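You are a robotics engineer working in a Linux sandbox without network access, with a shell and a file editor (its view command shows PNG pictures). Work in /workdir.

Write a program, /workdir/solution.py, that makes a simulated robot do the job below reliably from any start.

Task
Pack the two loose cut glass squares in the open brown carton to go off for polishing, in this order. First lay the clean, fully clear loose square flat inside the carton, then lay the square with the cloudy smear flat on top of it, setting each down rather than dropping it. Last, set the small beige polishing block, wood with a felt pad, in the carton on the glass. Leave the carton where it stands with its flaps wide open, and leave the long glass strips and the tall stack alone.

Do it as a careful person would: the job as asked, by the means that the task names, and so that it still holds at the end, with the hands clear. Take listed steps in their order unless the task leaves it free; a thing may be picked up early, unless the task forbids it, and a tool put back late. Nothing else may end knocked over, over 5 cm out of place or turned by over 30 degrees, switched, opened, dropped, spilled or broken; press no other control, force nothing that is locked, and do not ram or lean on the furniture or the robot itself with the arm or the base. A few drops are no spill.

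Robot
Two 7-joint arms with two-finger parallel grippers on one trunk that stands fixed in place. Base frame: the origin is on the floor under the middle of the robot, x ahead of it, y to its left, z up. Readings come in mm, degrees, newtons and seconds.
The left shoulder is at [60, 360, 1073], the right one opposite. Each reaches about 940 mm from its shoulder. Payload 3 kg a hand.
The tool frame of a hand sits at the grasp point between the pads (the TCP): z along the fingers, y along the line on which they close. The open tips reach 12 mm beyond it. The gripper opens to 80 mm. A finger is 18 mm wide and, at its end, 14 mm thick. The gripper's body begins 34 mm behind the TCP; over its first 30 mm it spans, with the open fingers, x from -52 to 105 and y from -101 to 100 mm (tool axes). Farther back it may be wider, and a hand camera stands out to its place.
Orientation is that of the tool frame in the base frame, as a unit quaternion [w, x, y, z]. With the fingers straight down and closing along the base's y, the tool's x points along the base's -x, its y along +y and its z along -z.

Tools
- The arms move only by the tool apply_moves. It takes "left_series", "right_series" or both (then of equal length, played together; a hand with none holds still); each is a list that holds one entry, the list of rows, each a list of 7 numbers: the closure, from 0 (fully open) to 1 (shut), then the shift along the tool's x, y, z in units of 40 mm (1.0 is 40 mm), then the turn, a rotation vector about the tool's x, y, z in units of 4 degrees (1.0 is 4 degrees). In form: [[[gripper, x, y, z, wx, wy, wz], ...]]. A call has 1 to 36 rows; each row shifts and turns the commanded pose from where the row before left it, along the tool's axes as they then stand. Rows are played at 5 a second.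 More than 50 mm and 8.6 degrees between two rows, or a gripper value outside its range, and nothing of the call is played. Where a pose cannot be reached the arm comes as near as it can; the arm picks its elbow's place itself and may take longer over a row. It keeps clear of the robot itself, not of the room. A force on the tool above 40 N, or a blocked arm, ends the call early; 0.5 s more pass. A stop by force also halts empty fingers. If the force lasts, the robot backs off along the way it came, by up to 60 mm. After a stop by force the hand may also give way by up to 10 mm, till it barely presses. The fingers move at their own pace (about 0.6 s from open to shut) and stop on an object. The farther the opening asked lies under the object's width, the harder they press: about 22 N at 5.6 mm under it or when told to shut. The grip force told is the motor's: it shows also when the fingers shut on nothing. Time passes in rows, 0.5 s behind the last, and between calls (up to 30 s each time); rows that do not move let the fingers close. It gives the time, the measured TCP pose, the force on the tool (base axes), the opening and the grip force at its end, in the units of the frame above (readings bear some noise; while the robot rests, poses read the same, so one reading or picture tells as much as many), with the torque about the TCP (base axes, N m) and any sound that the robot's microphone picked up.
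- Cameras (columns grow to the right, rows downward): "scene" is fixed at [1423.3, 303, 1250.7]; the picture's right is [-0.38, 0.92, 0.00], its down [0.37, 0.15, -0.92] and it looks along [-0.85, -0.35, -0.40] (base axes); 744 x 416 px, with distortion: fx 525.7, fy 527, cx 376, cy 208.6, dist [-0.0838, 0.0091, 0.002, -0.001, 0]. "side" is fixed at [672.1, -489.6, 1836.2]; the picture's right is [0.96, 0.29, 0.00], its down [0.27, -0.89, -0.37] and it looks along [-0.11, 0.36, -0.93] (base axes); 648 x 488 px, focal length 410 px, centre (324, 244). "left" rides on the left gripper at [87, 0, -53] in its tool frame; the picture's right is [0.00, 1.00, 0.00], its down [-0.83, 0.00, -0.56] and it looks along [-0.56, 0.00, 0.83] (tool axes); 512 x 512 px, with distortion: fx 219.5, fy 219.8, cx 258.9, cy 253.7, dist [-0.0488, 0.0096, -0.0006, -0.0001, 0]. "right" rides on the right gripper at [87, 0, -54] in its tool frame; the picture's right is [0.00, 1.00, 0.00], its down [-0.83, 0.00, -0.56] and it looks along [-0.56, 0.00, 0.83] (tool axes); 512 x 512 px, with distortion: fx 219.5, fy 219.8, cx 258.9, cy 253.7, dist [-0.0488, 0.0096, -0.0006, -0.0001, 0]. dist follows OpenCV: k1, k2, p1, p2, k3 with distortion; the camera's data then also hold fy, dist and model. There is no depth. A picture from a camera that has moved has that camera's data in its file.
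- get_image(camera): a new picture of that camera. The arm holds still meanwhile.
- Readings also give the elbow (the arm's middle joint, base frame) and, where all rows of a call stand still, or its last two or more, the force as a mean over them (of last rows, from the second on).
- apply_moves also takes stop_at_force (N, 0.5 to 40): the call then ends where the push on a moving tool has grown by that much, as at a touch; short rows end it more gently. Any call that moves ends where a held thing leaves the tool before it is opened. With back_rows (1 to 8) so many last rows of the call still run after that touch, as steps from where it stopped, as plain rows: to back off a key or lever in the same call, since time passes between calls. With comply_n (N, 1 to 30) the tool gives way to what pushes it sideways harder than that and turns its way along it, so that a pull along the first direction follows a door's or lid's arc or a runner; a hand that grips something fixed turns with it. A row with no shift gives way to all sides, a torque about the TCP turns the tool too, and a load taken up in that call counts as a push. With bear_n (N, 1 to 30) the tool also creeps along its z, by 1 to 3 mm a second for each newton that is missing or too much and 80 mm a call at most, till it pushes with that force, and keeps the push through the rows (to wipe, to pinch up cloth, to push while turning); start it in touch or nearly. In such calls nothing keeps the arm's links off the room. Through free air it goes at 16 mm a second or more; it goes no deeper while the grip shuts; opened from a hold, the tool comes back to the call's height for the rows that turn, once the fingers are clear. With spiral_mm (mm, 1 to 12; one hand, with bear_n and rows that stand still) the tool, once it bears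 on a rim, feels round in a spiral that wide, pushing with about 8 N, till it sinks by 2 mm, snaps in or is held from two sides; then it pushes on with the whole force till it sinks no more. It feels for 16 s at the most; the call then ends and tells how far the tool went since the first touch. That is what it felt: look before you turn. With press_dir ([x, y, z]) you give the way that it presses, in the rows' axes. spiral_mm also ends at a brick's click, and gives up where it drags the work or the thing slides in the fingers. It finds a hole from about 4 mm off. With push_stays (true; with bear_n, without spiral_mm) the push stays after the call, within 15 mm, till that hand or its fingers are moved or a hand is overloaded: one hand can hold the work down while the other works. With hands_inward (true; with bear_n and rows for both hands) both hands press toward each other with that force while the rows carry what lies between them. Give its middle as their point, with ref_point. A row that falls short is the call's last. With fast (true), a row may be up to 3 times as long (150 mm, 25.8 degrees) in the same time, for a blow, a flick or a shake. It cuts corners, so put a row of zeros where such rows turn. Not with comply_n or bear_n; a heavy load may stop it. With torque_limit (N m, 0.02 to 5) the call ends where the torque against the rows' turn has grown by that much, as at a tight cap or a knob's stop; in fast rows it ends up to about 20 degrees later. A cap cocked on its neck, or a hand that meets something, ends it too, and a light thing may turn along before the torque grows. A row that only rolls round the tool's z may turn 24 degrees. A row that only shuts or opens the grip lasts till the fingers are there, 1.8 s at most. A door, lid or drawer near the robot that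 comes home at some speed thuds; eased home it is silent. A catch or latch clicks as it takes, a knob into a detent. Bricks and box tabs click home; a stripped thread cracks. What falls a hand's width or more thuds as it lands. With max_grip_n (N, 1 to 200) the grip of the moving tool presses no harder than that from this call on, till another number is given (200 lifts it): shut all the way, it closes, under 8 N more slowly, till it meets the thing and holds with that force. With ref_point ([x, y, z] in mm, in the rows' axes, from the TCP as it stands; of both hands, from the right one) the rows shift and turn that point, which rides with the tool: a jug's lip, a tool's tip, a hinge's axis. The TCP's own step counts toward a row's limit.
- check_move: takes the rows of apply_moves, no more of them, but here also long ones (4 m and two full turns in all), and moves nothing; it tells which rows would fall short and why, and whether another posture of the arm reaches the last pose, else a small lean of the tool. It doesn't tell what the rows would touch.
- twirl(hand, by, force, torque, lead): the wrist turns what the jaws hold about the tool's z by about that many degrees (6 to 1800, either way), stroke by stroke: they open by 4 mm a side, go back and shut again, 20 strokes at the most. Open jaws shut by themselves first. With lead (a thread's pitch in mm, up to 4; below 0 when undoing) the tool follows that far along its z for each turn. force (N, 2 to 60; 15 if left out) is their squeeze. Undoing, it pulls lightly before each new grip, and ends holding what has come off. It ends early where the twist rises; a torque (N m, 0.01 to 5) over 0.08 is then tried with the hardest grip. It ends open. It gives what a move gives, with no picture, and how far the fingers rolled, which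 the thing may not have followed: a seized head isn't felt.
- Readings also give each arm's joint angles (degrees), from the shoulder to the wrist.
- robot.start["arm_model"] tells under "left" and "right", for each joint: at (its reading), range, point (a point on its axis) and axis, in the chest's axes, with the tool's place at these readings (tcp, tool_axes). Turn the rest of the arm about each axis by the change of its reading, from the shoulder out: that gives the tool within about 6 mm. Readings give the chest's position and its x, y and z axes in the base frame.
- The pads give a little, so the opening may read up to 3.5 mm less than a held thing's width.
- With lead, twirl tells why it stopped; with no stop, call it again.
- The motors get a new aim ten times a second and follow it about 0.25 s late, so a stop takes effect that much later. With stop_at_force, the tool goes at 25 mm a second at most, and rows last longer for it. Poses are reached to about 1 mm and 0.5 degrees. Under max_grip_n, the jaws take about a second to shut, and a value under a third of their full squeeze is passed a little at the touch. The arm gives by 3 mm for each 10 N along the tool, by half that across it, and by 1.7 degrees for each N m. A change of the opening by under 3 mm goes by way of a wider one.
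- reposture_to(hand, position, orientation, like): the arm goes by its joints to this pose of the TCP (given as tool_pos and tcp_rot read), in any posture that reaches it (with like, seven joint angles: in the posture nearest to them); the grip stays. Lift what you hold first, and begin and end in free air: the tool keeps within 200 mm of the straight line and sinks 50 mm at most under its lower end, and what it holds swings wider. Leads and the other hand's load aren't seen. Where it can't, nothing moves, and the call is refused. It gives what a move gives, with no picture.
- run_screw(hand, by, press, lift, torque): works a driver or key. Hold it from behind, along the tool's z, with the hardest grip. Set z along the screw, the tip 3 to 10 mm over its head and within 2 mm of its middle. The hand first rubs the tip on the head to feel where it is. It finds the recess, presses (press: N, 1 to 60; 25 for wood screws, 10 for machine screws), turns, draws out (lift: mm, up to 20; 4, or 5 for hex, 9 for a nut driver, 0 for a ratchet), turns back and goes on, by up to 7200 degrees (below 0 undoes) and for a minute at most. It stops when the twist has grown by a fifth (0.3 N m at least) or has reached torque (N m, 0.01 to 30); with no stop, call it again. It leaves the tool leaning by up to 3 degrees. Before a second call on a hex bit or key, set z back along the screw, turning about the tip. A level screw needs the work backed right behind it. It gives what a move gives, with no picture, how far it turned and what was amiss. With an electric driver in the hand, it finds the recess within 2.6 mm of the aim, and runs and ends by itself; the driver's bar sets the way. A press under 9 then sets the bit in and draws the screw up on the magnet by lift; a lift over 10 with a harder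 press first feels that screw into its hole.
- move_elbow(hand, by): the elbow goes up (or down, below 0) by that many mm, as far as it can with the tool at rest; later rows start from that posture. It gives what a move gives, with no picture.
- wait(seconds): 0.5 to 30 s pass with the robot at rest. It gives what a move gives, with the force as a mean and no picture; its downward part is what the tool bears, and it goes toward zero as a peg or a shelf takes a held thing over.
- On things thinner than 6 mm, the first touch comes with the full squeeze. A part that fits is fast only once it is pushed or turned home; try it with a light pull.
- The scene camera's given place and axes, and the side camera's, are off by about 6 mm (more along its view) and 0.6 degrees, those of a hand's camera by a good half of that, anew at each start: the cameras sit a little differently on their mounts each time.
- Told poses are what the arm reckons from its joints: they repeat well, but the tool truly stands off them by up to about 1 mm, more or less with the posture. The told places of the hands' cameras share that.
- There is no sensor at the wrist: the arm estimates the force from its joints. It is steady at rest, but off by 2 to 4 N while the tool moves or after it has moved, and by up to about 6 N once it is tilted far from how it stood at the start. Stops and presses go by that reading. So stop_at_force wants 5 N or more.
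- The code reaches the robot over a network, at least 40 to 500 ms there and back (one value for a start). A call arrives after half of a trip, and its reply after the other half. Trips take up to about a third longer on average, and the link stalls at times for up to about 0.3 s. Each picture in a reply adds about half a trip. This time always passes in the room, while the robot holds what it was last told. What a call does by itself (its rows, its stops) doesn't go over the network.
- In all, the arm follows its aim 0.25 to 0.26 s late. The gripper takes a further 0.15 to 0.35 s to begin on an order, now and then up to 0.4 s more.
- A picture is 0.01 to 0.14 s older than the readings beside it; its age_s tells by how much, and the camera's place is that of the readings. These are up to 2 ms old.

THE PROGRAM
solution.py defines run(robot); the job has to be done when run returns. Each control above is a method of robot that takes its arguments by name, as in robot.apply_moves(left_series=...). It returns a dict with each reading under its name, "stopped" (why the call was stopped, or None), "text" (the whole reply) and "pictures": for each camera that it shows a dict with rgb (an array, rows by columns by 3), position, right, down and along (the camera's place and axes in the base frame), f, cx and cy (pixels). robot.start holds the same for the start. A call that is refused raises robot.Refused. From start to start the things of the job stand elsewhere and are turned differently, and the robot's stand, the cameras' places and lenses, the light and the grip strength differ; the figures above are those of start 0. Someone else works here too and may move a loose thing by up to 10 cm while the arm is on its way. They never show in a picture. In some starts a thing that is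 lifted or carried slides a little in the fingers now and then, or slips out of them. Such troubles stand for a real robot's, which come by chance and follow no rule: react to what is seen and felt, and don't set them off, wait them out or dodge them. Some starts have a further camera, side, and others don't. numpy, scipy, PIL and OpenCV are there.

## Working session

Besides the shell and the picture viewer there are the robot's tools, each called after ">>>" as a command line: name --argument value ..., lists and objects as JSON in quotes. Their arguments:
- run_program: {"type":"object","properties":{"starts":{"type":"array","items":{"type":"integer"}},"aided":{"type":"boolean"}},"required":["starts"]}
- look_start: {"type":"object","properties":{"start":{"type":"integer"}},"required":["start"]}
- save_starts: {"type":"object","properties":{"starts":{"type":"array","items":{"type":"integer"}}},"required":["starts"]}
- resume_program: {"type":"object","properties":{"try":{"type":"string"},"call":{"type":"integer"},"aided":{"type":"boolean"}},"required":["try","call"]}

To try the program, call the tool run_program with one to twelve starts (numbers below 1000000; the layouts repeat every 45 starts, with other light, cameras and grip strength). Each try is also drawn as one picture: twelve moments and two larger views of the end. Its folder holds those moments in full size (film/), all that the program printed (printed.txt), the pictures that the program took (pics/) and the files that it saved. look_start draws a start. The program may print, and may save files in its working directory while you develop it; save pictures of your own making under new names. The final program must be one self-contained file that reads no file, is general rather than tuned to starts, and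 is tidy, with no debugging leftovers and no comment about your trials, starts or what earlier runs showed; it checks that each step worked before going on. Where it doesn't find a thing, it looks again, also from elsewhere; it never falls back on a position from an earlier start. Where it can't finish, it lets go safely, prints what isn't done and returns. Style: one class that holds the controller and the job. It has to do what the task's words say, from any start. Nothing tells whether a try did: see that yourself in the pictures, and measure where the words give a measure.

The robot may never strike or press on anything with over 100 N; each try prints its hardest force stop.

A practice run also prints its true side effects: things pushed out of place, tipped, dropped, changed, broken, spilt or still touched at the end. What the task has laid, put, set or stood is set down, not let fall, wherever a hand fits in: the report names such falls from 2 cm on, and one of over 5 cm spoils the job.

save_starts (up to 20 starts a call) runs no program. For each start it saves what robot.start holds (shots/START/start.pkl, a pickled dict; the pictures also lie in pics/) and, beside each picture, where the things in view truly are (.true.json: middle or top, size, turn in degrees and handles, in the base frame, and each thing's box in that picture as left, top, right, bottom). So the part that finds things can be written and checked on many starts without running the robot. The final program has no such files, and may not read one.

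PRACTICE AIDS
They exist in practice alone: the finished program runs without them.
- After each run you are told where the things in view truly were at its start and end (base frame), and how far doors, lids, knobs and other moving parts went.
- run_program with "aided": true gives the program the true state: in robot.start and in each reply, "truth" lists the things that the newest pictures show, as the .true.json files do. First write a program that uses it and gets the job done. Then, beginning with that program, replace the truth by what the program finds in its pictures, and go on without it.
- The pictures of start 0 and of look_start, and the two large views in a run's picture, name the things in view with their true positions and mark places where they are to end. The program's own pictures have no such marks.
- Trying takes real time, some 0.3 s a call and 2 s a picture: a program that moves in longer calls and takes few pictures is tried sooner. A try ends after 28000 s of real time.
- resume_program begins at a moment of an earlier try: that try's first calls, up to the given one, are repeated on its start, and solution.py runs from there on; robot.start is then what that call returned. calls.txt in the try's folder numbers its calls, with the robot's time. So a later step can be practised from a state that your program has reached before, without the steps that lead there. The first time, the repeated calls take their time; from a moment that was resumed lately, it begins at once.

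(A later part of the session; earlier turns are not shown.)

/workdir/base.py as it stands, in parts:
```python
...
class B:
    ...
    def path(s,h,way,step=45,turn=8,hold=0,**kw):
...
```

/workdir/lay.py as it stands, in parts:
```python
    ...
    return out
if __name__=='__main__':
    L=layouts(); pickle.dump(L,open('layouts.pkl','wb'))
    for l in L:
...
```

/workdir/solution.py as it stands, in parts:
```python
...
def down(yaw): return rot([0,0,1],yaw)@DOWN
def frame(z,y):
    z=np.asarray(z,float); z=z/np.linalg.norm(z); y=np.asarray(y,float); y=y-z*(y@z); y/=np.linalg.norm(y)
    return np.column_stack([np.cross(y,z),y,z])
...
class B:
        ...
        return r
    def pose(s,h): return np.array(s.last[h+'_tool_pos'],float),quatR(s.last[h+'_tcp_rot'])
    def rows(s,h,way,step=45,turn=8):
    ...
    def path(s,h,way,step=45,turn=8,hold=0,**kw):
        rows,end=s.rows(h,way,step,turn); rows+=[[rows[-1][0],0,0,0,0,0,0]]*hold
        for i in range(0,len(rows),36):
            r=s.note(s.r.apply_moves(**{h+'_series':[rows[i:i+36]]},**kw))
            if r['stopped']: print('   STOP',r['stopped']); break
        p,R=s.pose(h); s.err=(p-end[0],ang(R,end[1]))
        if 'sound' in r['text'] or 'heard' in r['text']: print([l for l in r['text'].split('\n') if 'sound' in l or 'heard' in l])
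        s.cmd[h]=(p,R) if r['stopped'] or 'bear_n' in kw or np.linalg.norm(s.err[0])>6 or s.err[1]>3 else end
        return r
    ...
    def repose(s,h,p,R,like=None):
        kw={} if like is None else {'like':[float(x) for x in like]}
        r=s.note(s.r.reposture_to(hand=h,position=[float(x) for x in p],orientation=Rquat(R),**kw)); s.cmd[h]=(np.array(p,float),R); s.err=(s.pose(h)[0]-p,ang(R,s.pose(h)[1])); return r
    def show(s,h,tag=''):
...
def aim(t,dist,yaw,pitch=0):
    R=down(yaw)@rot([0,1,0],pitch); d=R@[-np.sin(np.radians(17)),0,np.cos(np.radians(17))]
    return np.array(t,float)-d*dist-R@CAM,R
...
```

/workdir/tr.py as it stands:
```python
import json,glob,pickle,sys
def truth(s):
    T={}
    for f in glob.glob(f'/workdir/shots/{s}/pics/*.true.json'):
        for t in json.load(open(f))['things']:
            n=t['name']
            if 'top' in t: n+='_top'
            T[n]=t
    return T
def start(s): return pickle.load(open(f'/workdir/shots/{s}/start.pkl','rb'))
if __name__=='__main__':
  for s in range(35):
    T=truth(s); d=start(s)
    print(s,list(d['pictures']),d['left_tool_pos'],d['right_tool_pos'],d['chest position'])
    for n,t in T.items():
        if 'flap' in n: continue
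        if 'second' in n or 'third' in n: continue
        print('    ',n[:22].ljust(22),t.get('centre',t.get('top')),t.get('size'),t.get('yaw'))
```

```bash
mkdir -p /workdir/src && cd /workdir && cat > pl.py <<'E'
import numpy as np, pickle, time
from scipy.spatial.transform import Rotation as Rot
np.set_printoptions(precision=1, suppress=True, linewidth=220)
X,Y,Z=np.eye(3)
def turn(axis,deg):
    v=np.radians(np.asarray(deg,float))[...,None]*axis
    return Rot.from_rotvec(v.reshape(-1,3)).as_matrix().reshape(v.shape+(3,))
def apply(R,v): return np.einsum('...ij,...j->...i',R,v)
def vec(*p): return np.stack(np.broadcast_arrays(*p),-1).astype(float)
DOWN=np.diag([-1.,1,-1])
def box(c,size,R=np.eye(3)): return np.asarray(c,float),R,np.asarray(size,float)/2
def separation(a,b):
    (ca,Ra,ha),(cb,Rb,hb)=a,b
    R=np.swapaxes(Ra,-1,-2)@Rb; t=np.einsum('...ji,...j->...i',Ra,cb-ca); A=np.abs(R)
    n,m=[1,2,0],[2,0,1]
    fa=np.abs(t)-ha-apply(A,hb)
    fb=np.abs(np.einsum('...ij,...i->...j',R,t))-hb-np.einsum('...ij,...i->...j',A,ha)
    e=(np.abs(t[...,m,None]*R[...,n,:]-t[...,n,None]*R[...,m,:])-ha[...,n,None]*A[...,m,:]-ha[...,m,None]*A[...,n,:]-hb[...,None,n]*A[...,m]-hb[...,None,m]*A[...,n]-1e-3)/np.sqrt(np.maximum(1-R*R,1e-8))
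    return np.maximum(np.maximum(fa,fb).max(-1),e.max((-1,-2)))
BODY=[box([0,0,-40.5],[44,194,13]),box([0,0,-61],[54,202,28]),box([0,0,-94],[64,202,38]),box([-36,0,-64],[32,32,40]),
      box([92,0,-62],[36,36,40]),box([60,0,-92],[70,24,30]),box([0,0,-190],[88,88,154])]
def hand(g):
    out=list(BODY)
    for s in(1,-1):
        out+=[box(vec(0,s*(g/2+7),3.5),[18,14,17]),box(vec(0,s*(g/2+14.5),-16.8),[20,12,20],turn(X,33*s)),box(vec(0,s*(g/2+18),-28),[21,15,12])]
    return out
def room(p,R,parts,things,far=25):
    best=np.full(p.shape[:-1],float(far))
    for c,Q,h in parts:
        c=p+apply(R,c); Q=R@Q; r=np.linalg.norm(h)
        for t in things:
            near=np.linalg.norm(np.maximum(np.abs((c-t[0])@t[1])-t[2],0),axis=-1)-r<best
            if near.any(): best[near]=np.minimum(best[near],separation((c[near],Q[near],h),t))
    return best
def carton_boxes(c,yaw,top=800):
    R=turn(Z,yaw); o=np.r_[c[:2],top]; out=[]
    for s in(1,-1):
        out+=[box(o+R@[s*72.5,0,35],[5,134,70],R),box(o+R@[0,s*64.5,35],[150,5,70],R)]
        F=R@turn(X,30*s); out.append(box(o+R@[0,s*67,70]+F@[0,s*31,0],[152,66,7],F))
    return out
S=np.array([60,360,1073.])
def stretch(p,R,margin=8):
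    d=np.einsum('...ji,...j->...i',R,S-p)+207*Z
    q=np.degrees(np.arctan2(d[...,1],d[...,0])); q=(q+225)%360-225
    q=np.clip(q,-209+margin,119-margin); r=np.radians(q)
    return np.linalg.norm(d-88*vec(np.cos(r),np.sin(r),0),axis=-1),q
def search(cost,bounds,n=60,rounds=40,seed=0):
    rng=np.random.default_rng(seed); lo,hi=np.array(bounds,float).T
    P=rng.uniform(lo,hi,(4*n,len(lo))); f=cost(*P.T); k=np.argsort(f)[:n]; P,f=P[k],f[k]
    for _ in range(rounds):
        a,b=rng.integers(n,size=(2,n)); lead=np.argsort(f)[rng.integers(n//5,size=n)]
        T=P+rng.uniform(.4,.9,(n,1))*(P[lead]-P+P[a]-P[b]); T=np.clip(np.where(rng.random(P.shape)<.9,T,P),lo,hi)
        g=cost(*T.T); w=g<f; P[w],f[w]=T[w],g[w]
    return P[f.argmin()],f.min()
def lay_path(o,yaw,side,lean,off,a0,th1,a1,g,short,n=7):
    """carton frame: x=u toward near wall"""
    t=np.linspace(0,1,n); e=lambda v:np.asarray(v,float)[...,None]
    aopen=e(a0)-np.degrees((e(g)-5)/2/109)
    al=np.concatenate([e(a0),aopen+(e(a1)-aopen)*t],-1); t=np.r_[0,t]
    th=90-e(a0)+(e(th1)-90+e(a0))*np.minimum(1,1.6*t)
    gap=np.where(np.arange(n+1)>0,e(g),5); zc=-3+3*np.minimum(1,4*t)+9*t**3
    r=np.radians(al); C=vec(-70+e(short)*(1-t)+5*np.sin(r)+109*np.cos(r),e(off),109*np.sin(r))
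    R=turn(Y,th)@turn(X,-e(lean))@np.array([[0,1,0],[1,0,0],[0,0,-1.]])
    p=C-R[...,1]*gap[...,None]/2-R[...,2]*zc[:,None]
    Q=turn(Z,yaw)
    return o+p@Q.T,Q@R@turn(Z,side),gap
def plan_glass(c,cy,things,lim=712):
    res=[]
    o=np.r_[c,804]
    for yaw in(cy,cy+180):
      for side in(0,180):
        def ev(lean,off,a0,th1,a1,g,short):
            p,R,gap=lay_path(o,yaw,side,lean,off,a0,th1,a1,g,short)
            return room(p,R,hand(gap),things).min(-1),stretch(p,R)[0].max(-1)
        def cost(lean,off,a0,th1,a1,g,short):
            cl,st=ev(lean,off,a0,th1,a1,g,short)
            return a1+5*np.maximum(0,2.5-cl)+3*np.maximum(0,st-lim)+.03*np.maximum(0,st-690)+.05*abs(lean)+.04*abs(off)+.05*abs(a0-68)+.3*np.maximum(0,30-th1)+.02*abs(g-45)+.5*short
        x,f=search(cost,[(-40,40),(-42,42),(45,75),(22,45),(20,44),(14,60),(0,10)],n=40,rounds=30)
        p,R,gap=lay_path(o,yaw,side,*x)
        res.append((f,yaw,side,x,[float(v[0]) for v in ev(*x[:,None])],stretch(p,R)[1][[0,-1]]))
    return sorted(res,key=lambda r:r[0])
def scene(l):
    edge=l['sp'][0]-52; st=box([edge+425,l['sp'][1]+662,888],[120,120,178])
    return carton_boxes(l['c'],l['cy']),box(np.r_[l['b'],815],[90,55,30],turn(Z,l['by'])),st,box([1000,0,750],[2000,3000,100])
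if __name__=='__main__':
    for l in pickle.load(open('layouts.pkl','rb')):
        ct,bl,st,tb=scene(l); t=time.time()
        res=plan_glass(l['c'],l['cy'],ct+[bl,st,tb])
        r=l['c']-S[:2]; az=np.degrees(np.arctan2(r[1],r[0]))
        f,yaw,side,x,e,q=res[0]
        print('%2d d %3.0f rel %4.0f side %3d f %.1f'%(l['s'],np.linalg.norm(r),(yaw-az)%360-180,side,f),x,np.array(e),q,'others',np.array([r[0] for r in res[1:]]),'%.1fs'%(time.time()-t),flush=True)
E
python3 - <<'E'
import sys; sys.path.insert(0,'/workdir')
from pl import *
print(stretch(np.array([594.4,180.8,1102.7]),DOWN))
p,R,g=lay_path(np.zeros(3),0,0,20,10,70,30,24,50,0); print(p,g); print(np.round(R[0]*100),np.linalg.det(R[0]))
E
timeout 550 python3 pl.py
```

```text
(np.float64(531.2864773172288), np.float64(18.53781366664603))
[[-31.3   9.  100.6]
 [-32.7   9.   98.5]
 [-23.1   9.7  95.3]
 [-14.2  10.1  90.4]
 [ -6.1  10.4  84.3]
 [  1.4  10.9  77.8]
 [  8.   11.8  70.7]
 [ 14.2  13.1  64.2]] [ 5. 50. 50. 50. 50. 50. 50. 50.]
[[-12.  94. -32.]
 [ 94.   0. -34.]
 [-32. -34. -88.]] 0.9999999999999994
 0 d 840 rel   53 side   0 f 27.7 [-7.1 -0.7 61.  22.1 24.5 45.   0.1] [  2.5 692. ] [-201. -201.] others [28.2 39.8 43.5] 0.7s
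 1 d 809 rel  -21 side 180 f 27.1 [ 2.8  0.2 68.3 22.1 24.5 46.9  0.2] [  2.5 679.9] [-111.4 -113. ] others [ 27.1  98.3 131.3] 0.8s
 2 d 611 rel  -35 side   0 f 27.0 [-2.7 -0.2 68.  22.2 24.5 42.9  0. ] [  2.5 493. ] [49.6 45.6] others [27.  27.1 27.1] 0.8s
 3 d 846 rel    2 side   0 f 27.3 [-2.   0.1 61.9 22.  24.4 44.9  0. ] [  2.5 691.1] [90.3 90.4] others [ 27.4 355.7 374.5] 0.8s
 4 d 787 rel  -26 side   0 f 27.0 [-2.2  0.1 68.3 22.1 24.5 43.   0. ] [  2.5 665.1] [60.2 57.7] others [27.1 42.7 48.8] 0.8s
 5 d 524 rel -115 side   0 f 27.0 [-2.7 -0.2 68.  22.2 24.5 42.9  0. ] [  2.5 493. ] [-27.3 -32.1] others [27.  27.1 27.1] 0.8s
 6 d 639 rel  172 side 180 f 27.0 [ 2.5  0.7 67.9 22.1 24.5 44.3  0. ] [  2.6 650. ] [82.  82.5] others [27.  27.1 27.1] 0.8s
 7 d 658 rel  -19 side   0 f 27.0 [-2.7 -0.2 68.  22.2 24.5 42.9  0. ] [  2.5 533. ] [66.4 63.9] others [27.1 27.1 27.2] 0.8s
 8 d 617 rel  -67 side   0 f 27.0 [-2.7 -0.2 68.  22.2 24.5 42.9  0. ] [  2.5 521.3] [17.4 12.3] others [27.  27.1 27.1] 0.8s
 9 d 842 rel   20 side   0 f 27.3 [-1.2 -2.1 63.  22.  24.4 47.6  0. ] [  2.5 692.4] [111. 111.] others [ 27.4 198.2 231. ] 0.8s
10 d 574 rel   95 side   0 f 27.0 [-2.7 -0.2 68.  22.2 24.5 42.9  0. ] [  2.5 492.7] [-171.1 -165.8] others [27.  27.1 27.1] 0.8s
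11 d 875 rel  -49 side 180 f 28.7 [ 8.8  7.2 59.9 22.  24.4 41.6  0. ] [  2.6 711.5] [-144.2 -143.3] others [30.8 53.7 77.7] 0.7s
12 d 797 rel   28 side   0 f 27.0 [-1.6 -1.  67.8 22.  24.4 44.9  0.1] [  2.5 668.9] [111. 111.] others [27.1 43.9 50.6] 0.8s
13 d 687 rel -144 side   0 f 27.0 [-1.9 -0.9 68.8 22.1 24.5 45.9  0. ] [  2.5 684.8] [-54.1 -56.5] others [27.  27.  27.1] 0.8s
14 d 908 rel  -14 side 180 f 32.2 [ 1.9 34.4 52.8 28.3 27.2 15.9  2.2] [  2.5 711.8] [-105.3 -104.2] others [ 36.3 451.5 490.1] 0.8s
15 d 621 rel   90 side   0 f 27.0 [-2.7 -0.2 68.  22.2 24.5 42.9  0. ] [  2.5 530.1] [-176.5 -171.5] others [27.  27.1 27.1] 0.9s
16 d 759 rel   -6 side   0 f 27.0 [-2.7 -0.2 68.  22.2 24.5 42.9  0. ] [  2.5 630.2] [81.5 80.7] others [ 27.1  68.5 106. ] 0.8s
17 d 797 rel   40 side 180 f 27.0 [ 1.9  0.5 68.  22.  24.4 43.6  0. ] [  2.5 680.1] [-44.8 -41.7] others [27.1 35.6 40.9] 0.8s
18 d 663 rel   90 side   0 f 27.0 [-2.7 -0.2 68.  22.2 24.5 42.9  0. ] [  2.5 571.6] [-176.8 -172.1] others [27.  27.1 27.3] 0.8s
19 d 755 rel    9 side   0 f 27.0 [-2.7 -0.2 68.  22.2 24.5 42.9  0. ] [  2.5 623.9] [98.2 98.8] others [27.1 47.5 77.6] 0.8s
20 d 845 rel   47 side   0 f 27.7 [-8.9  0.  60.5 22.  24.5 44.7  0. ] [  2.6 691.7] [-201. -201.] others [28.3 44.9 49. ] 0.8s
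21 d 877 rel   55 side   0 f 29.0 [-10.6 -16.8  60.   22.   24.5  45.4   0. ] [  2.6 706.6] [-201. -201.] others [31.1 49.6 63.1] 0.7s
22 d 642 rel -135 side   0 f 26.9 [-1.9 -0.  68.1 22.  24.4 43.9  0. ] [  2.5 631.1] [-45.3 -48.4] others [27.  27.  27.1] 0.9s
23 d 869 rel   10 side   0 f 27.9 [-2.4 -0.9 60.  22.  24.4 45.3  0. ] [  2.5 706.3] [100.1  99.8] others [ 28.1 372.7 411.1] 0.8s
24 d 761 rel   37 side   0 f 27.0 [-2.7 -0.2 68.  22.2 24.5 42.9  0. ] [  2.5 638.5] [111. 111.] others [27.1 29.5 36.7] 0.8s
25 d 576 rel  -58 side   0 f 27.0 [-2.7 -0.2 68.  22.2 24.5 42.9  0. ] [  2.5 472.5] [26.5 21.2] others [27.  27.1 27.1] 0.8s
26 d 893 rel   78 side   0 f 33.4 [-18.1 -25.9  63.1  22.   27.8  58.7   0.2] [  2.6 711.8] [-188.2 -187.3] others [39.6 40.5 44.1] 0.7s
27 d 733 rel  -37 side   0 f 27.0 [-2.7 -0.2 68.  22.2 24.5 42.9  0. ] [  2.5 616.2] [48.  44.7] others [27.1 27.7 29.5] 0.8s
28 d 838 rel  -41 side 180 f 27.6 [ 4.1 -0.3 64.1 22.2 24.6 44.8  0.1] [  2.6 696.5] [-134.8 -135.8] others [27.8 45.6 58.4] 0.8s
29 d 650 rel -129 side 180 f 27.0 [ 1.4  2.  68.2 22.1 24.5 45.6  0. ] [  2.5 628.4] [-201. -201.] others [27.  27.  27.1] 0.8s
30 d 924 rel   48 side   0 f 48.1 [ -9.7 -33.6  50.3  35.5  31.7  14.3  10. ] [  1. 712.] [-201. -201.] others [ 51.9 219.5 228.9] 0.6s
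31 d 524 rel  174 side   0 f 27.0 [-2.7 -0.2 68.  22.2 24.5 42.9  0. ] [  2.5 534.5] [-96.1 -95.4] others [27.  27.1 27.1] 0.8s
32 d 664 rel   85 side   0 f 27.0 [-2.7 -0.2 68.  22.2 24.5 42.9  0. ] [  2.5 564.5] [-181.4 -176.7] others [27.1 27.1 27.3] 0.8s
33 d 904 rel  -68 side 180 f 36.7 [21.1 24.3 61.9 22.2 29.4 60.   2.1] [  2.4 711.9] [-160.1 -159.6] others [42.7 48.2 62.4] 0.7s
34 d 808 rel   25 side   0 f 27.0 [-1.7  0.2 68.7 22.4 24.6 44.7  0. ] [  2.5 682.6] [111. 111.] others [27.  51.5 87. ] 0.7s
```

```bash
cd /workdir && cat > src/a_head.py <<'E'
"""Packs the clear glass square, the smeared one and the polishing block into the open carton.

A square is too wide to span and too thin to pick off the table. So the right hand slides it
till it overhangs the table's edge, and the left hand pinches it there, stands it in the carton
against an end wall and lowers its upper edge on one finger. Lengths are in mm, angles in degrees.
A spot is (x, y, yaw) on the table, a pose is (position, axes), a box is (centre, axes, half sizes).
"""
import cv2
import numpy as np
from scipy import ndimage
from scipy.optimize import least_squares
from scipy.spatial.transform import Rotation

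X, Y, Z = np.eye(3)
DOWN = np.diag([-1.0, 1.0, -1.0])
LEVEL = np.column_stack([Y, Z, X])      # fingers ahead, closing vertically, camera on the left

SIDE, PANE = 109.0, 5.0                 # a glass square
BLOCK = np.array([90.0, 55.0, 30.0])
CARTON = np.array([150.0, 134.0, 70.0])
WALL, FLOOR, FLAP, FLAP_RISE = 5.0, 4.0, 62.0, 30.0

TIP = 12.0                              # the finger tips beyond the TCP
BITE = 3.0                              # the TCP inside the edge of a pinched square
FLANGE, WRIST, REACH = 207.0, 88.0, 714.0
ROLL_RANGE = (-201.0, 111.0)
PINCH_YAW = -10.0
PINCH_POSTURE = np.array([66.0, 30.0, 8.0, 122.0, -120.0, 79.0, 64.0])


class Setback(Exception):
    """A step did not work."""


def turn(axis, degrees):
    """Rotation matrices about an axis, for one angle or an array of them."""
    vectors = np.radians(np.asarray(degrees, float))[..., None] * axis
    return Rotation.from_rotvec(vectors.reshape(-1, 3)).as_matrix().reshape(vectors.shape + (3,))


def apply(axes, vector):
    return np.einsum('...ij,...j->...i', axes, vector)


def vec(*parts):
    return np.stack(np.broadcast_arrays(*parts), -1).astype(float)


def norm(vector):
    return np.linalg.norm(vector, axis=-1)


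def wrap(degrees, period=360.0):
    return (degrees + period / 2) % period - period / 2


def heading(vector):
    return np.degrees(np.arctan2(vector[..., 1], vector[..., 0]))


def excess(value, limit):
    return np.maximum(0.0, value - limit)


def box(centre, size, axes=np.eye(3)):
    return np.asarray(centre, float), axes, np.asarray(size, float) / 2


def separation(first, second):
    """The widest gap between two boxes along a separating axis; below zero where they overlap."""
    (centre_a, axes_a, a), (centre_b, axes_b, b) = first, second
    R = np.swapaxes(axes_a, -1, -2) @ axes_b
    t = np.einsum('...ji,...j->...i', axes_a, centre_b - centre_a)
    A, n, m = np.abs(R), [1, 2, 0], [2, 0, 1]
    faces = np.maximum(np.abs(t) - a - A @ b, np.abs(np.einsum('...ij,...i->...j', R, t)) - b - a @ A)
    edges = (np.abs(t[..., m, None] * R[..., n, :] - t[..., n, None] * R[..., m, :])
             - a[n, None] * A[..., m, :] - a[m, None] * A[..., n, :] - b[n] * A[..., m] - b[m] * A[..., n] - 1e-3)
    return np.maximum(faces.max(-1), (edges / np.sqrt(np.maximum(1 - R * R, 1e-8))).max((-1, -2)))


def clearance(position, axes, parts, obstacles):
    """The least gap, up to 25 mm, between obstacles and boxes that ride with an array of poses."""
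    least = np.full(position.shape[:-1], 25.0)
    for offset, attitude, half in parts:
        centre, attitude = position + apply(axes, offset), axes @ attitude
        for other in obstacles:
            near = norm(excess(np.abs((centre - other[0]) @ other[1]), other[2])) - norm(half) < least
            if near.any():
                least[near] = np.minimum(least[near], separation((centre[near], attitude[near], half), other))
    return least


def hand_boxes(opening):
    """Palm, camera, wrist and fingers in the tool frame."""
    parts = [box([0, 0, -40.5], [44, 194, 13]), box([0, 0, -61], [54, 202, 28]), box([0, 0, -94], [64, 202, 38]),
             box([-36, 0, -64], [32, 32, 40]), box([92, 0, -62], [36, 36, 40]), box([60, 0, -92], [70, 24, 30]),
             box([0, 0, -190], [88, 88, 154])]
    for s in (1, -1):
        parts += [box(vec(0, s * (opening / 2 + 7), 3.5), [18, 14, 17]),
                  box(vec(0, s * (opening / 2 + 14.5), -16.8), [20, 12, 20], turn(X, 33 * s)),
                  box(vec(0, s * (opening / 2 + 18), -28), [21, 15, 12])]
    return parts


def minimise(cost, bounds, size=40, rounds=35):
    """Differential evolution over a cost that takes one array for each parameter."""
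    random = np.random.default_rng(0)
    low, high = np.array(bounds, float).T
    pool = random.uniform(low, high, (5 * size, len(low)))
    costs = cost(*pool.T)
    keep = np.argsort(costs)[:size]
    pool, costs = pool[keep], costs[keep]
    for _ in range(rounds):
        a, b = random.integers(size, size=(2, size))
        leader = np.argsort(costs)[random.integers(size // 5, size=size)]
        trial = pool + random.uniform(0.4, 0.9, (size, 1)) * (pool[leader] - pool + pool[a] - pool[b])
        trial = np.clip(np.where(random.random(pool.shape) < 0.9, trial, pool), low, high)
        trial_costs = cost(*trial.T)
        better = trial_costs < costs
        pool[better], costs[better] = trial[better], trial_costs[better]
    return costs.min(), pool[costs.argmin()]


E
cat > src/b_ctl.py <<'E'
class Packer:
    """The controller and the job."""

    def __init__(self, robot):
        self.robot = robot
        self.readings = dict(robot.start)
        self.aim = {hand: self.pose(hand) for hand in ('left', 'right')}
        self.opening = {hand: 80.0 for hand in self.aim}
        chest = np.array(robot.start['chest position'])
        self.shoulder = {'left': chest + [60, 360, 0], 'right': chest + [60, -360, 0]}
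        self.top = self.edge = self.carton = self.block = None
        self.squares = {}
        self.fixtures = []
        self.packed = []

    # ------------------------------------------------------------------ moving

    def pose(self, hand):
        w, x, y, z = self.readings[hand + '_tcp_rot']
        return np.array(self.readings[hand + '_tool_pos'], float), Rotation.from_quat([x, y, z, w]).as_matrix()

    def call(self, control, **arguments):
        try:
            reply = getattr(self.robot, control)(**arguments)
        except self.robot.Refused as refusal:
            raise Setback(f'{control} was refused: {refusal}')
        self.readings.update(reply)
        return reply

    def follow(self, hand, way, step=40.0, spin=7.0, rest=0, **options):
        """Goes through (position, axes, opening) points, None meaning unchanged. Tells whether it ran to the end."""
        position, axes = self.aim[hand]
        rows = []
        for goal, goal_axes, opening in way:
            shift = np.zeros(3) if goal is None else goal - position
            twist = np.zeros(3) if goal_axes is None else Rotation.from_matrix(axes.T @ goal_axes).as_rotvec()
            self.opening[hand] = self.opening[hand] if opening is None else float(opening)
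            count = max(1, int(np.ceil(max(norm(shift) / step, np.degrees(norm(twist)) / spin))))
            for _ in range(count):
                rows.append([1 - self.opening[hand] / 80, *(shift @ axes / count / 40), *np.degrees(twist / count / 4)])
                axes = axes @ Rotation.from_rotvec(twist / count).as_matrix()
            position = position + shift
        rows += [[rows[-1][0]] + [0] * 6] * rest
        stopped = None
        while rows and not stopped:
            stopped = self.call('apply_moves', **{hand + '_series': [np.array(rows[:36]).tolist()]}, **options)['stopped']
            rows = rows[36:]
        reached = self.pose(hand)
        arrived = norm(reached[0] - position) < 5 and norm(Rotation.from_matrix(reached[1].T @ axes).as_rotvec()) < 0.05
        self.aim[hand] = (position, axes) if arrived and not stopped and 'bear_n' not in options else reached
        return arrived and not stopped

    def move(self, hand, position=None, axes=None, opening=None, **options):
        return self.follow(hand, [(position, axes, opening)], **options)

    def shift(self, hand, by, **options):
        return self.move(hand, self.aim[hand][0] + by, **options)

    def reposture(self, hand, position, axes, like):
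        x, y, z, w = Rotation.from_matrix(axes).as_quat().tolist()
        reply = self.call('reposture_to', hand=hand, position=position.tolist(), orientation=[w, x, y, z], like=list(like))
        self.aim[hand] = self.pose(hand) if reply['stopped'] else (position, axes)
        if reply['stopped']:
            raise Setback(f'the {hand} arm was stopped on its way')

    def stretch(self, hand, position, axes):
        """How far the wrist must be from the shoulder for these poses, and the last joint's angle there."""
        offset = np.einsum('...ji,...j->...i', axes, self.shoulder[hand] - position) + FLANGE * Z
        middle = np.mean(ROLL_RANGE)
        roll = np.clip(wrap(heading(offset) - middle) + middle, *ROLL_RANGE)
        return norm(offset - WRIST * apply(turn(Z, roll), X)), roll

E
cat > src/c_plan.py <<'E'
    # ------------------------------------------------------------------ planning

    def on_table(self, spot, size):
        return box([spot[0], spot[1], self.top + size[2] / 2], size, turn(Z, spot[2]))

    def carton_boxes(self, spot):
        """Walls and flaps."""
        base, axes = np.array([spot[0], spot[1], self.top]), turn(Z, spot[2])
        length, width, height = CARTON
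        parts = []
        for s in (1, -1):
            flap = axes @ turn(X, s * FLAP_RISE)
            parts += [box(base + axes @ [s * (length - WALL) / 2, 0, height / 2], [WALL, width, height], axes),
                      box(base + axes @ [0, s * (width - WALL) / 2, height / 2], [length, WALL, height], axes),
                      box(base + axes @ [0, s * width / 2, height] + flap @ [0, s * FLAP / 2, 0],
                          [length + 2, FLAP + 4, 7], flap)]
        return parts

    def obstacles(self, with_block=True):
        table = box([self.edge + 1000, 0, self.top - 50], [2000, 3000, 100])
        block = [self.on_table(self.block, BLOCK)] if with_block else []
        return [table] + self.carton_boxes(self.carton) + self.fixtures + block

    def laying_way(self, yaw, roll, lean, offset, steep, slope, last, opening, short, bite=BITE):
        """Hand poses and openings that bring a square into the carton and lay it down.

        The square's foot points along yaw and comes to stand against the far wall (or short of it),
        steep degrees from flat. The fingers hold its upper edge at an offset from the middle, turned
        by lean. They open, and the edge rides on the lower pad, whose pitch goes to slope, till the
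        square is last degrees from flat. The first two poses are above and just inside the carton.
        """
        lean, offset, steep, slope, last, opening, short = (
            np.asarray(value, float)[..., None] for value in (lean, offset, steep, slope, last, opening, short))
        t = np.r_[0, 0, 0, np.linspace(0, 1, 9)]
        pinched = np.arange(len(t)) < 3
        rise, back, flatter = (np.r_[a, b, np.zeros(len(t) - 2)] for a, b in ((80, 30), (25, 10), (12, 0)))
        released = steep - np.degrees((opening - PANE) / 2 / SIDE)
        tilt = np.radians(np.where(pinched, steep - flatter, released + (last - released) * t))
        pitch = turn(Y, steep - flatter + (slope - steep) * np.minimum(1, 1.6 * t))
        gap = np.where(pinched, PANE, opening)
        along_pad = -bite * np.maximum(0, 1 - 4 * t) + 9 * t ** 3
        foot = CARTON[0] / 2 - WALL - PANE * np.sin(tilt) - back - short * (1 - t)
        upper_edge = vec(foot - SIDE * np.cos(tilt), offset, rise + SIDE * np.sin(tilt))
        axes = pitch @ turn(Z, lean) @ LEVEL @ turn(Z, roll)
        position = upper_edge + pitch[..., 2] * gap[..., None] / 2 - axes[..., 2] * along_pad[:, None]
        floor = np.r_[self.carton[:2], self.top + FLOOR + PANE * len(self.packed)]
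        return floor + position @ turn(Z, yaw).T, turn(Z, yaw) @ axes, gap

    def plan_laying(self, yaws, rolls, grip=None):
        """The parameters of laying_way that let the square go lowest, with the hand clear and in reach."""
        obstacles, plans = self.obstacles(), []
        bounds = [(-35, 35), (-38, 38)] if grip is None else [(grip[0],) * 2, (grip[1],) * 2]
        bounds += [(45, 75), (45, 64), (20, 44), (14, 60), (0, 10), (BITE if grip is None else grip[2],) * 2]
        for yaw in yaws:
            for roll in rolls:
                def cost(lean, offset, steep, slope, last, opening, short, bite):
                    position, axes, gap = self.laying_way(yaw, roll, lean, offset, steep, slope, last, opening, short, bite[0])
                    room = clearance(position, axes, hand_boxes(gap), obstacles).min(-1)
                    stretch, last_joint = self.stretch('left', position, axes)
                    unwound = np.abs(last_joint[:, 0] + 45 + roll / 2)
                    return (last + 5 * excess(2.5, room) + 3 * excess(stretch.max(-1), REACH) + 0.5 * short
                            + 0.03 * excess(stretch.max(-1), 690) + 0.3 * excess(slope, 60) + 0.05 * np.abs(steep - 68)
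                            + 0.05 * np.abs(lean) + 0.04 * np.abs(offset) + 0.02 * np.abs(opening - 45)
                            + roll / 120 + 0.01 * excess(unwound, 60) + 20 * (roll > 0) * (last_joint[:, 0] > -120))
                value, found = minimise(cost, bounds)
                plans.append((value, (yaw, roll, *found)))
        names = 'yaw roll lean offset steep slope last opening short bite'.split()
        return dict(zip(names, min(plans)[1]))

    def pinch_pose(self, spot, plan):
        """The left hand's pose that takes a square at this spot with the planned grip."""
        axes = turn(Z, spot[2] + plan['lean']) @ LEVEL @ turn(Z, plan['roll'])
        edge = np.r_[spot[:2], self.top + PANE / 2] + turn(Z, spot[2]) @ [-SIDE / 2, plan['offset'], 0]
        return edge + BITE * axes[:, 2], axes

    def overhang_margin(self, spot, plan):
        """How far the pinching finger stays off the table's edge."""
        position, axes = self.pinch_pose(spot, plan)
        return self.edge - (position[0] + TIP * axes[0, 2] + 9 * abs(axes[0, 0]))

    def plan_slide(self, name, plan):
        """Spots along which a square slides to the edge. It turns only on the move, so the way may be a detour."""
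        start = self.squares[name]
        yaw = PINCH_YAW - plan['lean']
        goal_x = self.edge + np.clip(self.overhang_margin(np.array([self.edge, 0, yaw]), plan) - 12, 22, 30)
        others = [self.on_table(spot, [SIDE, SIDE, PANE]) for other, spot in self.squares.items() if other != name]
        twist = wrap(yaw - start[2], 90)
        t = np.linspace(0, 1, 7)[:, None]

        def way(via_x, via_y, goal_y, twist):
            via, goal = vec(via_x, via_y)[..., None, :], vec(goal_x, goal_y)[..., None, :]
            points = np.concatenate([start[:2] + t * (via - start[:2]), (via + t * (goal - via))[..., 1:, :]], -2)
            run = np.cumsum(norm(np.diff(points, axis=-2, prepend=points[..., :1, :])), -1)
            yaws = start[2] + twist * np.minimum(1, run / (0.9 * run[..., -1:] + 1e-6))
            return points, yaws, run[..., -1]

        plans = []
        for twist in (twist, twist - np.copysign(90, twist)):
            def cost(*where):
                points, yaws, length = way(*where, twist)
                room = clearance(vec(points[..., 0], points[..., 1], self.top + 20), turn(Z, yaws),
                                 [box([0, 0, 0], [SIDE, SIDE, 140])], others + self.fixtures)
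                wanted = np.minimum(20, room[:, :1] + 3 * np.arange(room.shape[1]))
                return (length + 30 * excess(wanted, room).max(-1) + 5 * excess(3 * abs(twist), length)
                        + 0.5 * np.abs(where[2] + 200) + abs(twist))
            value, found = minimise(cost, [(goal_x + 5, goal_x + 220), (-450, -80), (-280, -120)], rounds=25)
            points, yaws, _ = way(*found, twist)
            plans.append((value, np.column_stack([points, yaws])))
        return min(plans, key=lambda entry: entry[0])[1]

E
cat > src/e_job.py <<'E'
    # ------------------------------------------------------------------ the job

    def slide(self, hand, way, height, grip, force):
        """Presses the finger tips on a thing of this height and draws it through the spots of the way.

        grip is the hand's pose and opening, relative to the thing's top at the first spot.
        """
        offset, axes, opening = grip
        poses = [(np.r_[spot[:2], self.top + height] + turn(Z, spot[2] - way[0][2]) @ offset,
                  turn(Z, spot[2] - way[0][2]) @ axes) for spot in way]
        self.move(hand, poses[0][0] + 6 * Z, axes, opening, step=20, stop_at_force=None)

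    def slide_square(self, name, plan):
        way = self.plan_slide(name, plan)
        yaws = way[:, 2] - way[-1, 2]
        points = vec(way[:, 0], way[:, 1], self.top + PANE + TIP) + apply(turn(Z, yaws), 10 * X)
        axes = turn(Z, yaws) @ DOWN
        self.follow('right', [(points[0] + 60 * Z, axes[0], 62), (points[0] + 7 * Z, None, None)])
        self.shift('right', -12 * Z, step=1.5, stop_at_force=6)
        if not self.readings['stopped']:
            raise Setback(f'the fingers did not find the {name} square')
        self.move('right', rest=3, bear_n=12)
        points[:, 2] = self.aim['right'][0][2]
        self.follow('right', [(p, a, None) for p, a in zip(points[1:], axes[1:])], step=10, spin=3, bear_n=12)
        self.shift('right', 30 * Z, step=15)
        self.squares[name] = way[-1]

    def ready_to_pinch(self, spot, plan):
        return (abs(wrap(spot[2] + plan['lean'] - PINCH_YAW, 90)) < 12 and self.overhang_margin(spot, plan) > 5
                and -300 < spot[1] < -100)

    def facing(self, spot, plan):
        yaw = PINCH_YAW - plan['lean']
        return np.r_[spot[:2], yaw + wrap(spot[2] - yaw, 90)]

    def pinch_square(self, name, plan):
        for _ in range(4):
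            self.look_at_square(name)
            if self.ready_to_pinch(self.facing(self.squares[name], plan), plan):
                break
            self.slide_square(name, plan)
        else:
            raise Setback(f'the {name} square could not be slid to the edge')
        spot = self.facing(self.squares[name], plan)
        position, axes = self.pinch_pose(spot, plan)
        self.move('right', np.array([self.edge + 150, spot[1] - 230, self.top + 230]), turn(Z, 30) @ DOWN)
        before = position - 40 * axes[:, 2]
        self.reposture('left', before + 190 * Z, axes, PINCH_POSTURE - [0, 0, 0, 0, 0, 0, plan['roll']])
        self.move('left', before, axes, 30, step=30)
        self.move('left', position, step=10, stop_at_force=8)
        self.move('left', opening=0, rest=3)
        if not self.holds_square():
            raise Setback(f'the {name} square is not between the fingers')
        return spot

    def holds_square(self):
        return 2 < self.readings['left_opening'] < 8

    def carry_square(self, spot, plan):
        """From the table's edge to above the carton. The square is tipped up with its foot low over the table."""
        position, axes = self.aim['left']
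        foot = np.r_[spot[:2], self.top + PANE / 2] + turn(Z, spot[2]) @ [SIDE / 2, 0, 0]
        foot_in_hand, attitude = (foot - position) @ axes, turn(Z, spot[2]).T @ axes
        goal, goal_axes, _ = self.laying_way(**plan)
        goal_foot = goal[0] + goal_axes[0] @ foot_in_hand
        pitch = plan['steep'] - 12
        _, last_joint = self.stretch('left', goal[0], goal_axes[0])
        yaw = last_joint + 90 + plan['roll'] + heading(goal[0] - self.shoulder['left'])
        yaw += wrap(plan['yaw'] - yaw)
        high = np.r_[goal_foot[:2], self.top + 125]
        high -= 20 * (high - self.shoulder['left']) / norm(high - self.shoulder['left']) * [1, 1, 0]
        first_yaw = spot[2] + (70 if plan['roll'] else 0)
        stations = np.array([[*foot, spot[2], 0], [*(foot + 15 * Z), spot[2], 0],
                             [*(foot + [10, 0, 20]), spot[2], 20],
                             [*(foot + [40, 0, 35]), first_yaw, pitch],
                             [foot[0] + 50, -70, self.top + 125, (first_yaw + yaw) / 2, pitch],
                             [*high, yaw, pitch], [*goal_foot, yaw, pitch]])
        legs = []
        for a, b in zip(stations, stations[1:]):
            count = int(np.ceil(max(norm((b - a)[:3]) / 25, norm((b - a)[3:]) / 6)))
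            way = []
            for *point, yaw, pitch in np.linspace(a, b, count + 1)[1:]:
                axes = turn(Z, yaw) @ turn(Y, pitch) @ attitude
                way.append((point - axes @ foot_in_hand, axes, None))
            legs.append(way)
        for way in legs:
            self.follow('left', way)
            self.mark('carry')
            if not self.holds_square():
                raise Setback('the square slipped out of the fingers')

    def lay_square(self, plan):
        position, axes, gap = self.laying_way(**plan)
        ahead = turn(Z, plan['yaw']) @ X
        self.follow('left', [(position[1], axes[1], None), (position[2] - 6 * ahead + 6 * Z, axes[2], None)], step=10, spin=3)
        self.mark('inside')
        self.follow('left', [(position[2] + 1.5 * ahead + 3 * Z, None, None), (position[2] + 1.5 * ahead, None, None)], step=1.5, stop_at_force=6)
        self.mark('stood')
        position += 1.5 * ahead
        self.move('left', position[3], axes[3], gap[3], rest=2)
        self.mark('opened')
        self.follow('left', zip(position[4:], axes[4:], gap[4:]), step=3, spin=2)
        self.mark('low')
        self.shift('left', -10 * axes[-1][:, 2], step=1.5)
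        self.mark('off')
        self.follow('left', [(position[-1] - 40 * axes[-1][:, 2], None, None), (position[-1] - 90 * axes[-1][:, 2] + 70 * Z, None, None)], step=15)
        self.mark('out')

    def pack_square(self, name):
        self.look_at_carton()
        yaws = [self.carton[2] + self.end] if self.packed else [self.carton[2], self.carton[2] + 180]
        plan = self.plan_laying(yaws, (0, 180))
        self.end = plan['yaw'] - self.carton[2]
        print({k: round(float(v), 1) for k, v in plan.items()})
        spot = self.pinch_square(name, plan)
        self.move('right', np.array([self.edge + 100, -480, self.top + 230]), DOWN)
        self.carry_square(spot, plan)
        self.lay_square(plan)
        self.packed.append(name)
        del self.squares[name]
        self.withdraw()

    def withdraw(self):
        position, axes = self.aim['left']
        inward = (self.shoulder['left'] - position) * [1, 1, 0]
        self.move('left', np.r_[position[:2], self.top + 280] + inward / norm(inward) * excess(norm(inward), 600))

    def run(self):
        self.survey()
        try:
            for name in ('clear', 'smeared'):
                self.pack_square(name)
        except Setback as setback:
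            print('not done:', setback)

E
cat > src/z_aided.py <<'E'

np.set_printoptions(precision=1, suppress=True, linewidth=200)
NAMES={'clear':'single glass square','smeared':'smeared glass square'}
class Dev(Packer):
    def __init__(s,robot):
        s.truth={}; s.note(robot.start); super().__init__(robot); s.cur='clear'
    def note(s,r):
        for x in r.get('truth',[]): s.truth[x['name']+('_top' if 'top' in x else '')]=x
    def call(s,control,**a):
        r=super().call(control,**a); s.note(r)
        if r.get('stopped') and 'stop_at_force' not in a: print('   STOP',control,r['stopped'])
        for l in r['text'].split('\n'):
            if 'sound' in l or 'heard' in l: print('   ',l)
        return r
    def follow(s,hand,way,**k):
        way=list(way); ok=super().follow(hand,way,**k)
        if not ok and not s.readings['stopped']:
            g=[w[0] for w in way if w[0] is not None]
            print('   SHORT',hand,g[-1] if g else None,s.pose(hand)[0],s.readings[hand+'_joint angles'])
        return ok
    def spot(s,n): t=s.truth[n]; return np.array([*t['centre'][:2],t['yaw']])
    def survey(s):
        s.call('get_image',camera='scene')
        s.top=800.; sp=s.spot('first square of the single glass strip'); s.edge=round((sp[0]-52)/50)*50.; ys=round((sp[1]-3)/50)*50+3
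        s.block=s.spot('felt polishing block'); s.carton=s.spot('small carton')
        s.fixtures=[box([s.edge+425,ys+662,888],[120,120,178]),box([s.edge+350,ys-6,802.5],[710,125,5]),box([s.edge+600,ys-450,802.5],[700,330,5])]
        for n in NAMES: s.squares[n]=s.spot(NAMES[n])
    def look_at_square(s,n):
        s.cur=n; p=s.squares[n]
        s.move('right',np.array([p[0]+40,p[1],960.]),DOWN,80); s.call('get_image',camera='right')
        s.squares[n]=s.spot(NAMES[n]); print('square',n,s.squares[n],'expected',p)
    def look_at_carton(s): s.carton=s.spot('small carton'); s.block=s.spot('felt polishing block')
    def mark(s,tag):
        g=s.truth[NAMES[s.cur]]; p,R=s.pose('left'); c=s.spot('small carton')
        print(tag.ljust(7),'t %.0f'%s.readings['t'],'err',p-s.aim['left'][0],'inhand',(np.array(g['centre'])-p)@R,'tilt',g['tilt'],g['foot_top_z'],'carton',c-s.carton,'op',s.readings['left_opening'],'F',np.array(s.readings['left_contact_force']),'q',np.round(s.readings['left_joint angles']),'st %.0f'%s.stretch('left',p,R)[0], 'STOP' if s.readings['stopped'] else '')
def run(robot): Dev(robot).run()
E
cat > build.sh <<'E'
#!/bin/bash
# usage: build.sh tail-file
cd /workdir/src; cat a_head.py b_ctl.py c_plan.py $(ls d_*.py 2>/dev/null) e_job.py "$@" > ../solution.py; python3 -m py_compile ../solution.py
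E
chmod +x build.sh; ./build.sh z_aided.py; cat > t1.py <<'E'
from solution import *
import pickle,time
from tr import start
class Rb: start=start(0)
for l in pickle.load(open('layouts.pkl','rb')):
    P=Packer(Rb); P.top=800.; P.edge=round((l['sp'][0]-52)/50)*50.; ys=l['sp'][1]
    P.carton=np.r_[l['c'],l['cy']]; P.block=np.r_[l['b'],l['by']]; P.squares={'clear':np.r_[l['g1'],l['g1y']],'smeared':np.r_[l['g2'],l['g2y']]}
    P.fixtures=[box([P.edge+425,ys+662,888],[120,120,178]),box([P.edge+350,ys-6,802.5],[710,125,5]),box([P.edge+600,ys-450,802.5],[700,330,5])]
    t=time.time(); pl=P.plan_laying([l['cy'],l['cy']+180],(0,180)); p,R,g=P.laying_way(**pl); st,q=P.stretch('left',p,R)
    w=P.plan_slide('clear',pl)
    print(l['s'],np.array(list(pl.values())),'room %.1f st %.0f %.0f q %.0f'%(clearance(p,R,hand_boxes(g),P.obstacles()).min(),st[:2].max(),st[2:].max(),q[2]),w[0],w[6],w[-1],'%.1f'%(time.time()-t))
E
python3 t1.py
```

```text
0 [36.   0.   1.2  0.7 61.1 64.  26.1 57.7  0.   3. ] room 2.5 st 705 712 q -29 [ 614. -262.  -36.] [ 567.7 -235.3  -21.7] [ 525.  -210.7  -11.2] 1.1
1 [338.    0.    4.5  -0.5  68.4  63.7  26.3  46.1   0.1   3. ] room 2.5 st 668 678 q -110 [ 794. -119.  -32.] [ 732.4 -136.6  -26.5] [ 574.6 -180.8  -14.5] 1.1
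2 [313.    0.    1.3  -0.2  68.7  64.   26.1  43.8   0.    3. ] room 2.5 st 480 488 q -128 [ 790. -115. -122.] [ 686.3 -148.3 -113. ] [ 525.1 -200.  -101.3] 1.2
3 [-10.    0.    0.8  -0.6  62.3  64.   26.1  45.6   0.    3. ] room 2.5 st 680 693 q -87 [ 730. -243.  -58.] [ 661.8 -228.4  -73.9] [ 525.3 -200.  -100.8] 1.2
4 [331.    0.    3.6  -0.2  69.1  64.   26.1  43.1   0.1   3. ] room 2.5 st 651 661 q -116 [ 621. -205.  169.] [ 547.2 -201.1  166.8] [ 524.7 -200.   166.4] 1.1
5 [52.   0.   1.6  0.2 67.5 63.6 26.3 46.   0.   3. ] room 2.5 st 420 422 q -19 [ 687. -226.  111.] [ 664.8 -223.3  107.2] [ 475.  -200.    78.4] 1.2
6 [-26.    0.    1.6   0.2  67.5  63.6  26.3  46.    0.    3. ] room 2.5 st 495 506 q -98 [ 541. -138.  137.] [ 497.3 -194.   163.3] [ 475.  -200.   168.4] 1.1
7 [327.    0.    1.1  -0.3  68.1  64.   26.1  44.9   0.    3. ] room 2.5 st 519 529 q -111 [ 644. -219.   74.] [ 610.9 -209.9   76.6] [ 575.2 -200.    78.9] 1.1
8 [101.    0.    3.9   0.2  68.   64.   26.1  45.8   0.    3. ] room 2.5 st 616 592 q 24 [ 581. -121.   83.] [ 526.8 -152.3   79.1] [ 474.5 -182.5   76.1] 1.2
9 [ 9.   0.   0.7 -0.8 61.7 64.  26.1 44.9  0.   3. ] room 2.5 st 679 690 q -65 [ 508. -266.  114.] [ 531.8 -241.8  101.4] [ 475.4 -200.1   79.3] 1.1
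10 [78.   0.   1.6  0.2 67.5 63.6 26.3 46.   0.   3. ] room 2.5 st 528 512 q 9 [ 557. -218. -111.] [ 542.4 -214.7 -109.1] [ 475.  -200.  -101.6] 1.2
11 [316.    0.    9.1  -0.1  57.8  63.6  26.3  43.3   0.    3. ] room 2.5 st 704 712 q -146 [ 761. -111.   14.] [ 647.5 -153.3   -3.5] [ 523.2 -200.   -19.1] 1.1
12 [27.   0.   0.8 -0.1 68.1 63.8 26.2 46.7  0.   3. ] room 2.5 st 663 673 q -59 [ 635. -282.   72.] [ 595.5 -259.2   77.3] [ 575.2 -247.5   79.2] 1.1
13 [28.   0.   1.6  0.2 67.5 63.6 26.3 46.   0.   3. ] room 2.5 st 557 566 q -49 [ 570. -272.  130.] [ 586.4 -226.5  147.9] [ 525.  -200.1  168.4] 1.2
14 [-18.    0.    0.9 -29.3  52.8  60.2  27.7  17.8   1.7   3. ] room 2.5 st 702 714 q -107 [ 730. -138.  -86.] [ 565.  -189.   -99.6] [ 530.  -200.  -100.9] 1.2
15 [79.   0.   1.6  0.2 67.5 63.6 26.3 46.   0.   3. ] room 2.5 st 560 548 q 4 [ 636. -118.  -93.] [ 569.3 -156.5  -98.8] [ 525.  -182.1 -101.6] 1.2
16 [-10.    0.    1.6   0.2  67.5  63.6  26.3  46.    0.    3. ] room 2.5 st 615 627 q -96 [ 693. -156.   98.] [ 537.4 -187.4   82.4] [ 475.  -200.    78.4] 1.2
17 [44.   0.   1.3 -0.4 68.1 64.  26.1 46.1  0.   3. ] room 2.5 st 671 679 q -45 [ 727. -202.  106.] [ 626.6 -201.    90.9] [ 525.2 -200.    78.7] 1.2
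18 [82.   0.   1.  -0.1 68.  63.9 26.2 45.9  0.   3. ] room 2.5 st 597 587 q 3 [ 669. -101.   73.] [ 584.9 -122.9   76.8] [ 525.2 -154.6   79. ] 1.2
19 [ 4.   0.   1.6  0.2 67.5 63.6 26.3 46.   0.   3. ] room 2.5 st 613 624 q -79 [ 547. -351.  176.] [ 503.7 -308.3  170.9] [ 475.  -280.   168.4] 1.2
20 [39.   0.   0.7 -0.8 60.4 63.8 26.2 46.1  0.   3. ] room 2.5 st 701 708 q -34 [ 687. -214.  151.] [ 607.9 -204.   165.4] [ 575.4 -200.   169.3] 1.1
21 [ 47.  180.   -9.   11.6  57.8  63.2  26.4  44.5   0.    3. ] room 2.5 st 702 709 q -201 [ 605. -219.   35.] [ 566.1 -173.2   12.8] [ 526.  -200.1   -1. ] 1.1
22 [28.   0.   1.6  0.2 67.5 63.6 26.3 46.   0.   3. ] room 2.5 st 519 526 q -39 [ 800. -144.  -29.] [ 613.9 -190.4  -13. ] [ 575.  -200.   -11.6] 1.2
23 [-6.   0.   0.7 -0.5 58.1 63.7 26.3 45.8  0.   3. ] room 2.5 st 688 701 q -77 [ 611. -194.  144.] [ 613.  -224.8  155.4] [ 575.3 -200.2  169.3] 1.2
24 [20.   0.   0.9  0.  69.  64.  26.1 46.1  0.   3. ] room 2.5 st 636 644 q -49 [ 626. -222.  178.] [ 586.7 -213.5  174.2] [ 525.2 -200.   169.1] 1.2
25 [110.    0.    2.   -0.1  67.4  63.9  26.2  45.1   0.    3. ] room 2.5 st 591 560 q 34 [ 498. -273. -173.] [ 486.  -244.8 -184.4] [ 475.  -220.7 -192. ] 1.2
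26 [ 71.  180.  -16.5  26.4  60.5  63.8  29.2  45.    0.1   3. ] room 2.5 st 712 714 q -187 [ 787. -167.  117.] [ 685.2 -180.2  108. ] [ 528.8 -200.    96.5] 1.1
27 [320.    0.    1.1  -0.5  67.7  63.9  26.2  44.2   0.1   3. ] room 2.5 st 599 607 q -130 [ 613. -234.   98.] [ 564.  -215.    86.2] [ 525.2 -200.    78.9] 1.2
28 [-51.    0.    1.2  -0.1  60.3  64.   26.1  44.5   0.    3. ] room 2.5 st 682 690 q -138 [ 574. -168. -143.] [ 610.2 -179.3 -129. ] [ 525.2 -200.6 -101.2] 1.1
29 [36.   0.   1.6  0.2 67.5 63.6 26.3 46.   0.   3. ] room 2.5 st 531 537 q -34 [ 741. -160.  -36.] [ 571.9 -185.3  -18.8] [ 475.  -200.   -11.6] 1.2
30 [ 32.  180.   -9.1  33.4  50.5  54.7  30.4  18.8  10.    3. ] room 1.5 st 705 714 q -201 [ 625. -215.  132.] [ 540.1 -238.3   99.4] [ 525.6 -200.1   89.1] 1.1
31 [-2.   0.   1.6  0.2 67.5 63.6 26.3 46.   0.   3. ] room 2.5 st 381 392 q -96 [ 598. -144.  -32.] [ 524.4 -177.7  -18.4] [ 475.  -200.   -11.6] 1.2
32 [86.   0.   0.7 -0.  68.3 63.8 26.2 46.5  0.1  3. ] room 2.5 st 585 578 q -2 [ 669. -166.  136.] [ 543.5 -188.   159.9] [ 475.2 -200.   169.3] 1.2
33 [-80.    0.   19.  -25.9  60.8  63.9  30.8  49.1   0.1   3. ] room 2.5 st 709 714 q -161 [ 754. -185.  122.] [ 540.2 -210.6  151. ] [ 530.  -209.6  151. ] 1.1
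34 [15.   0.   0.8 -0.1 68.3 63.9 26.2 46.3  0.2  3. ] room 2.5 st 674 684 q -61 [ 698. -204. -162.] [ 623.4 -201.6 -181.4] [ 575.2 -200.  -190.8] 1.1
```

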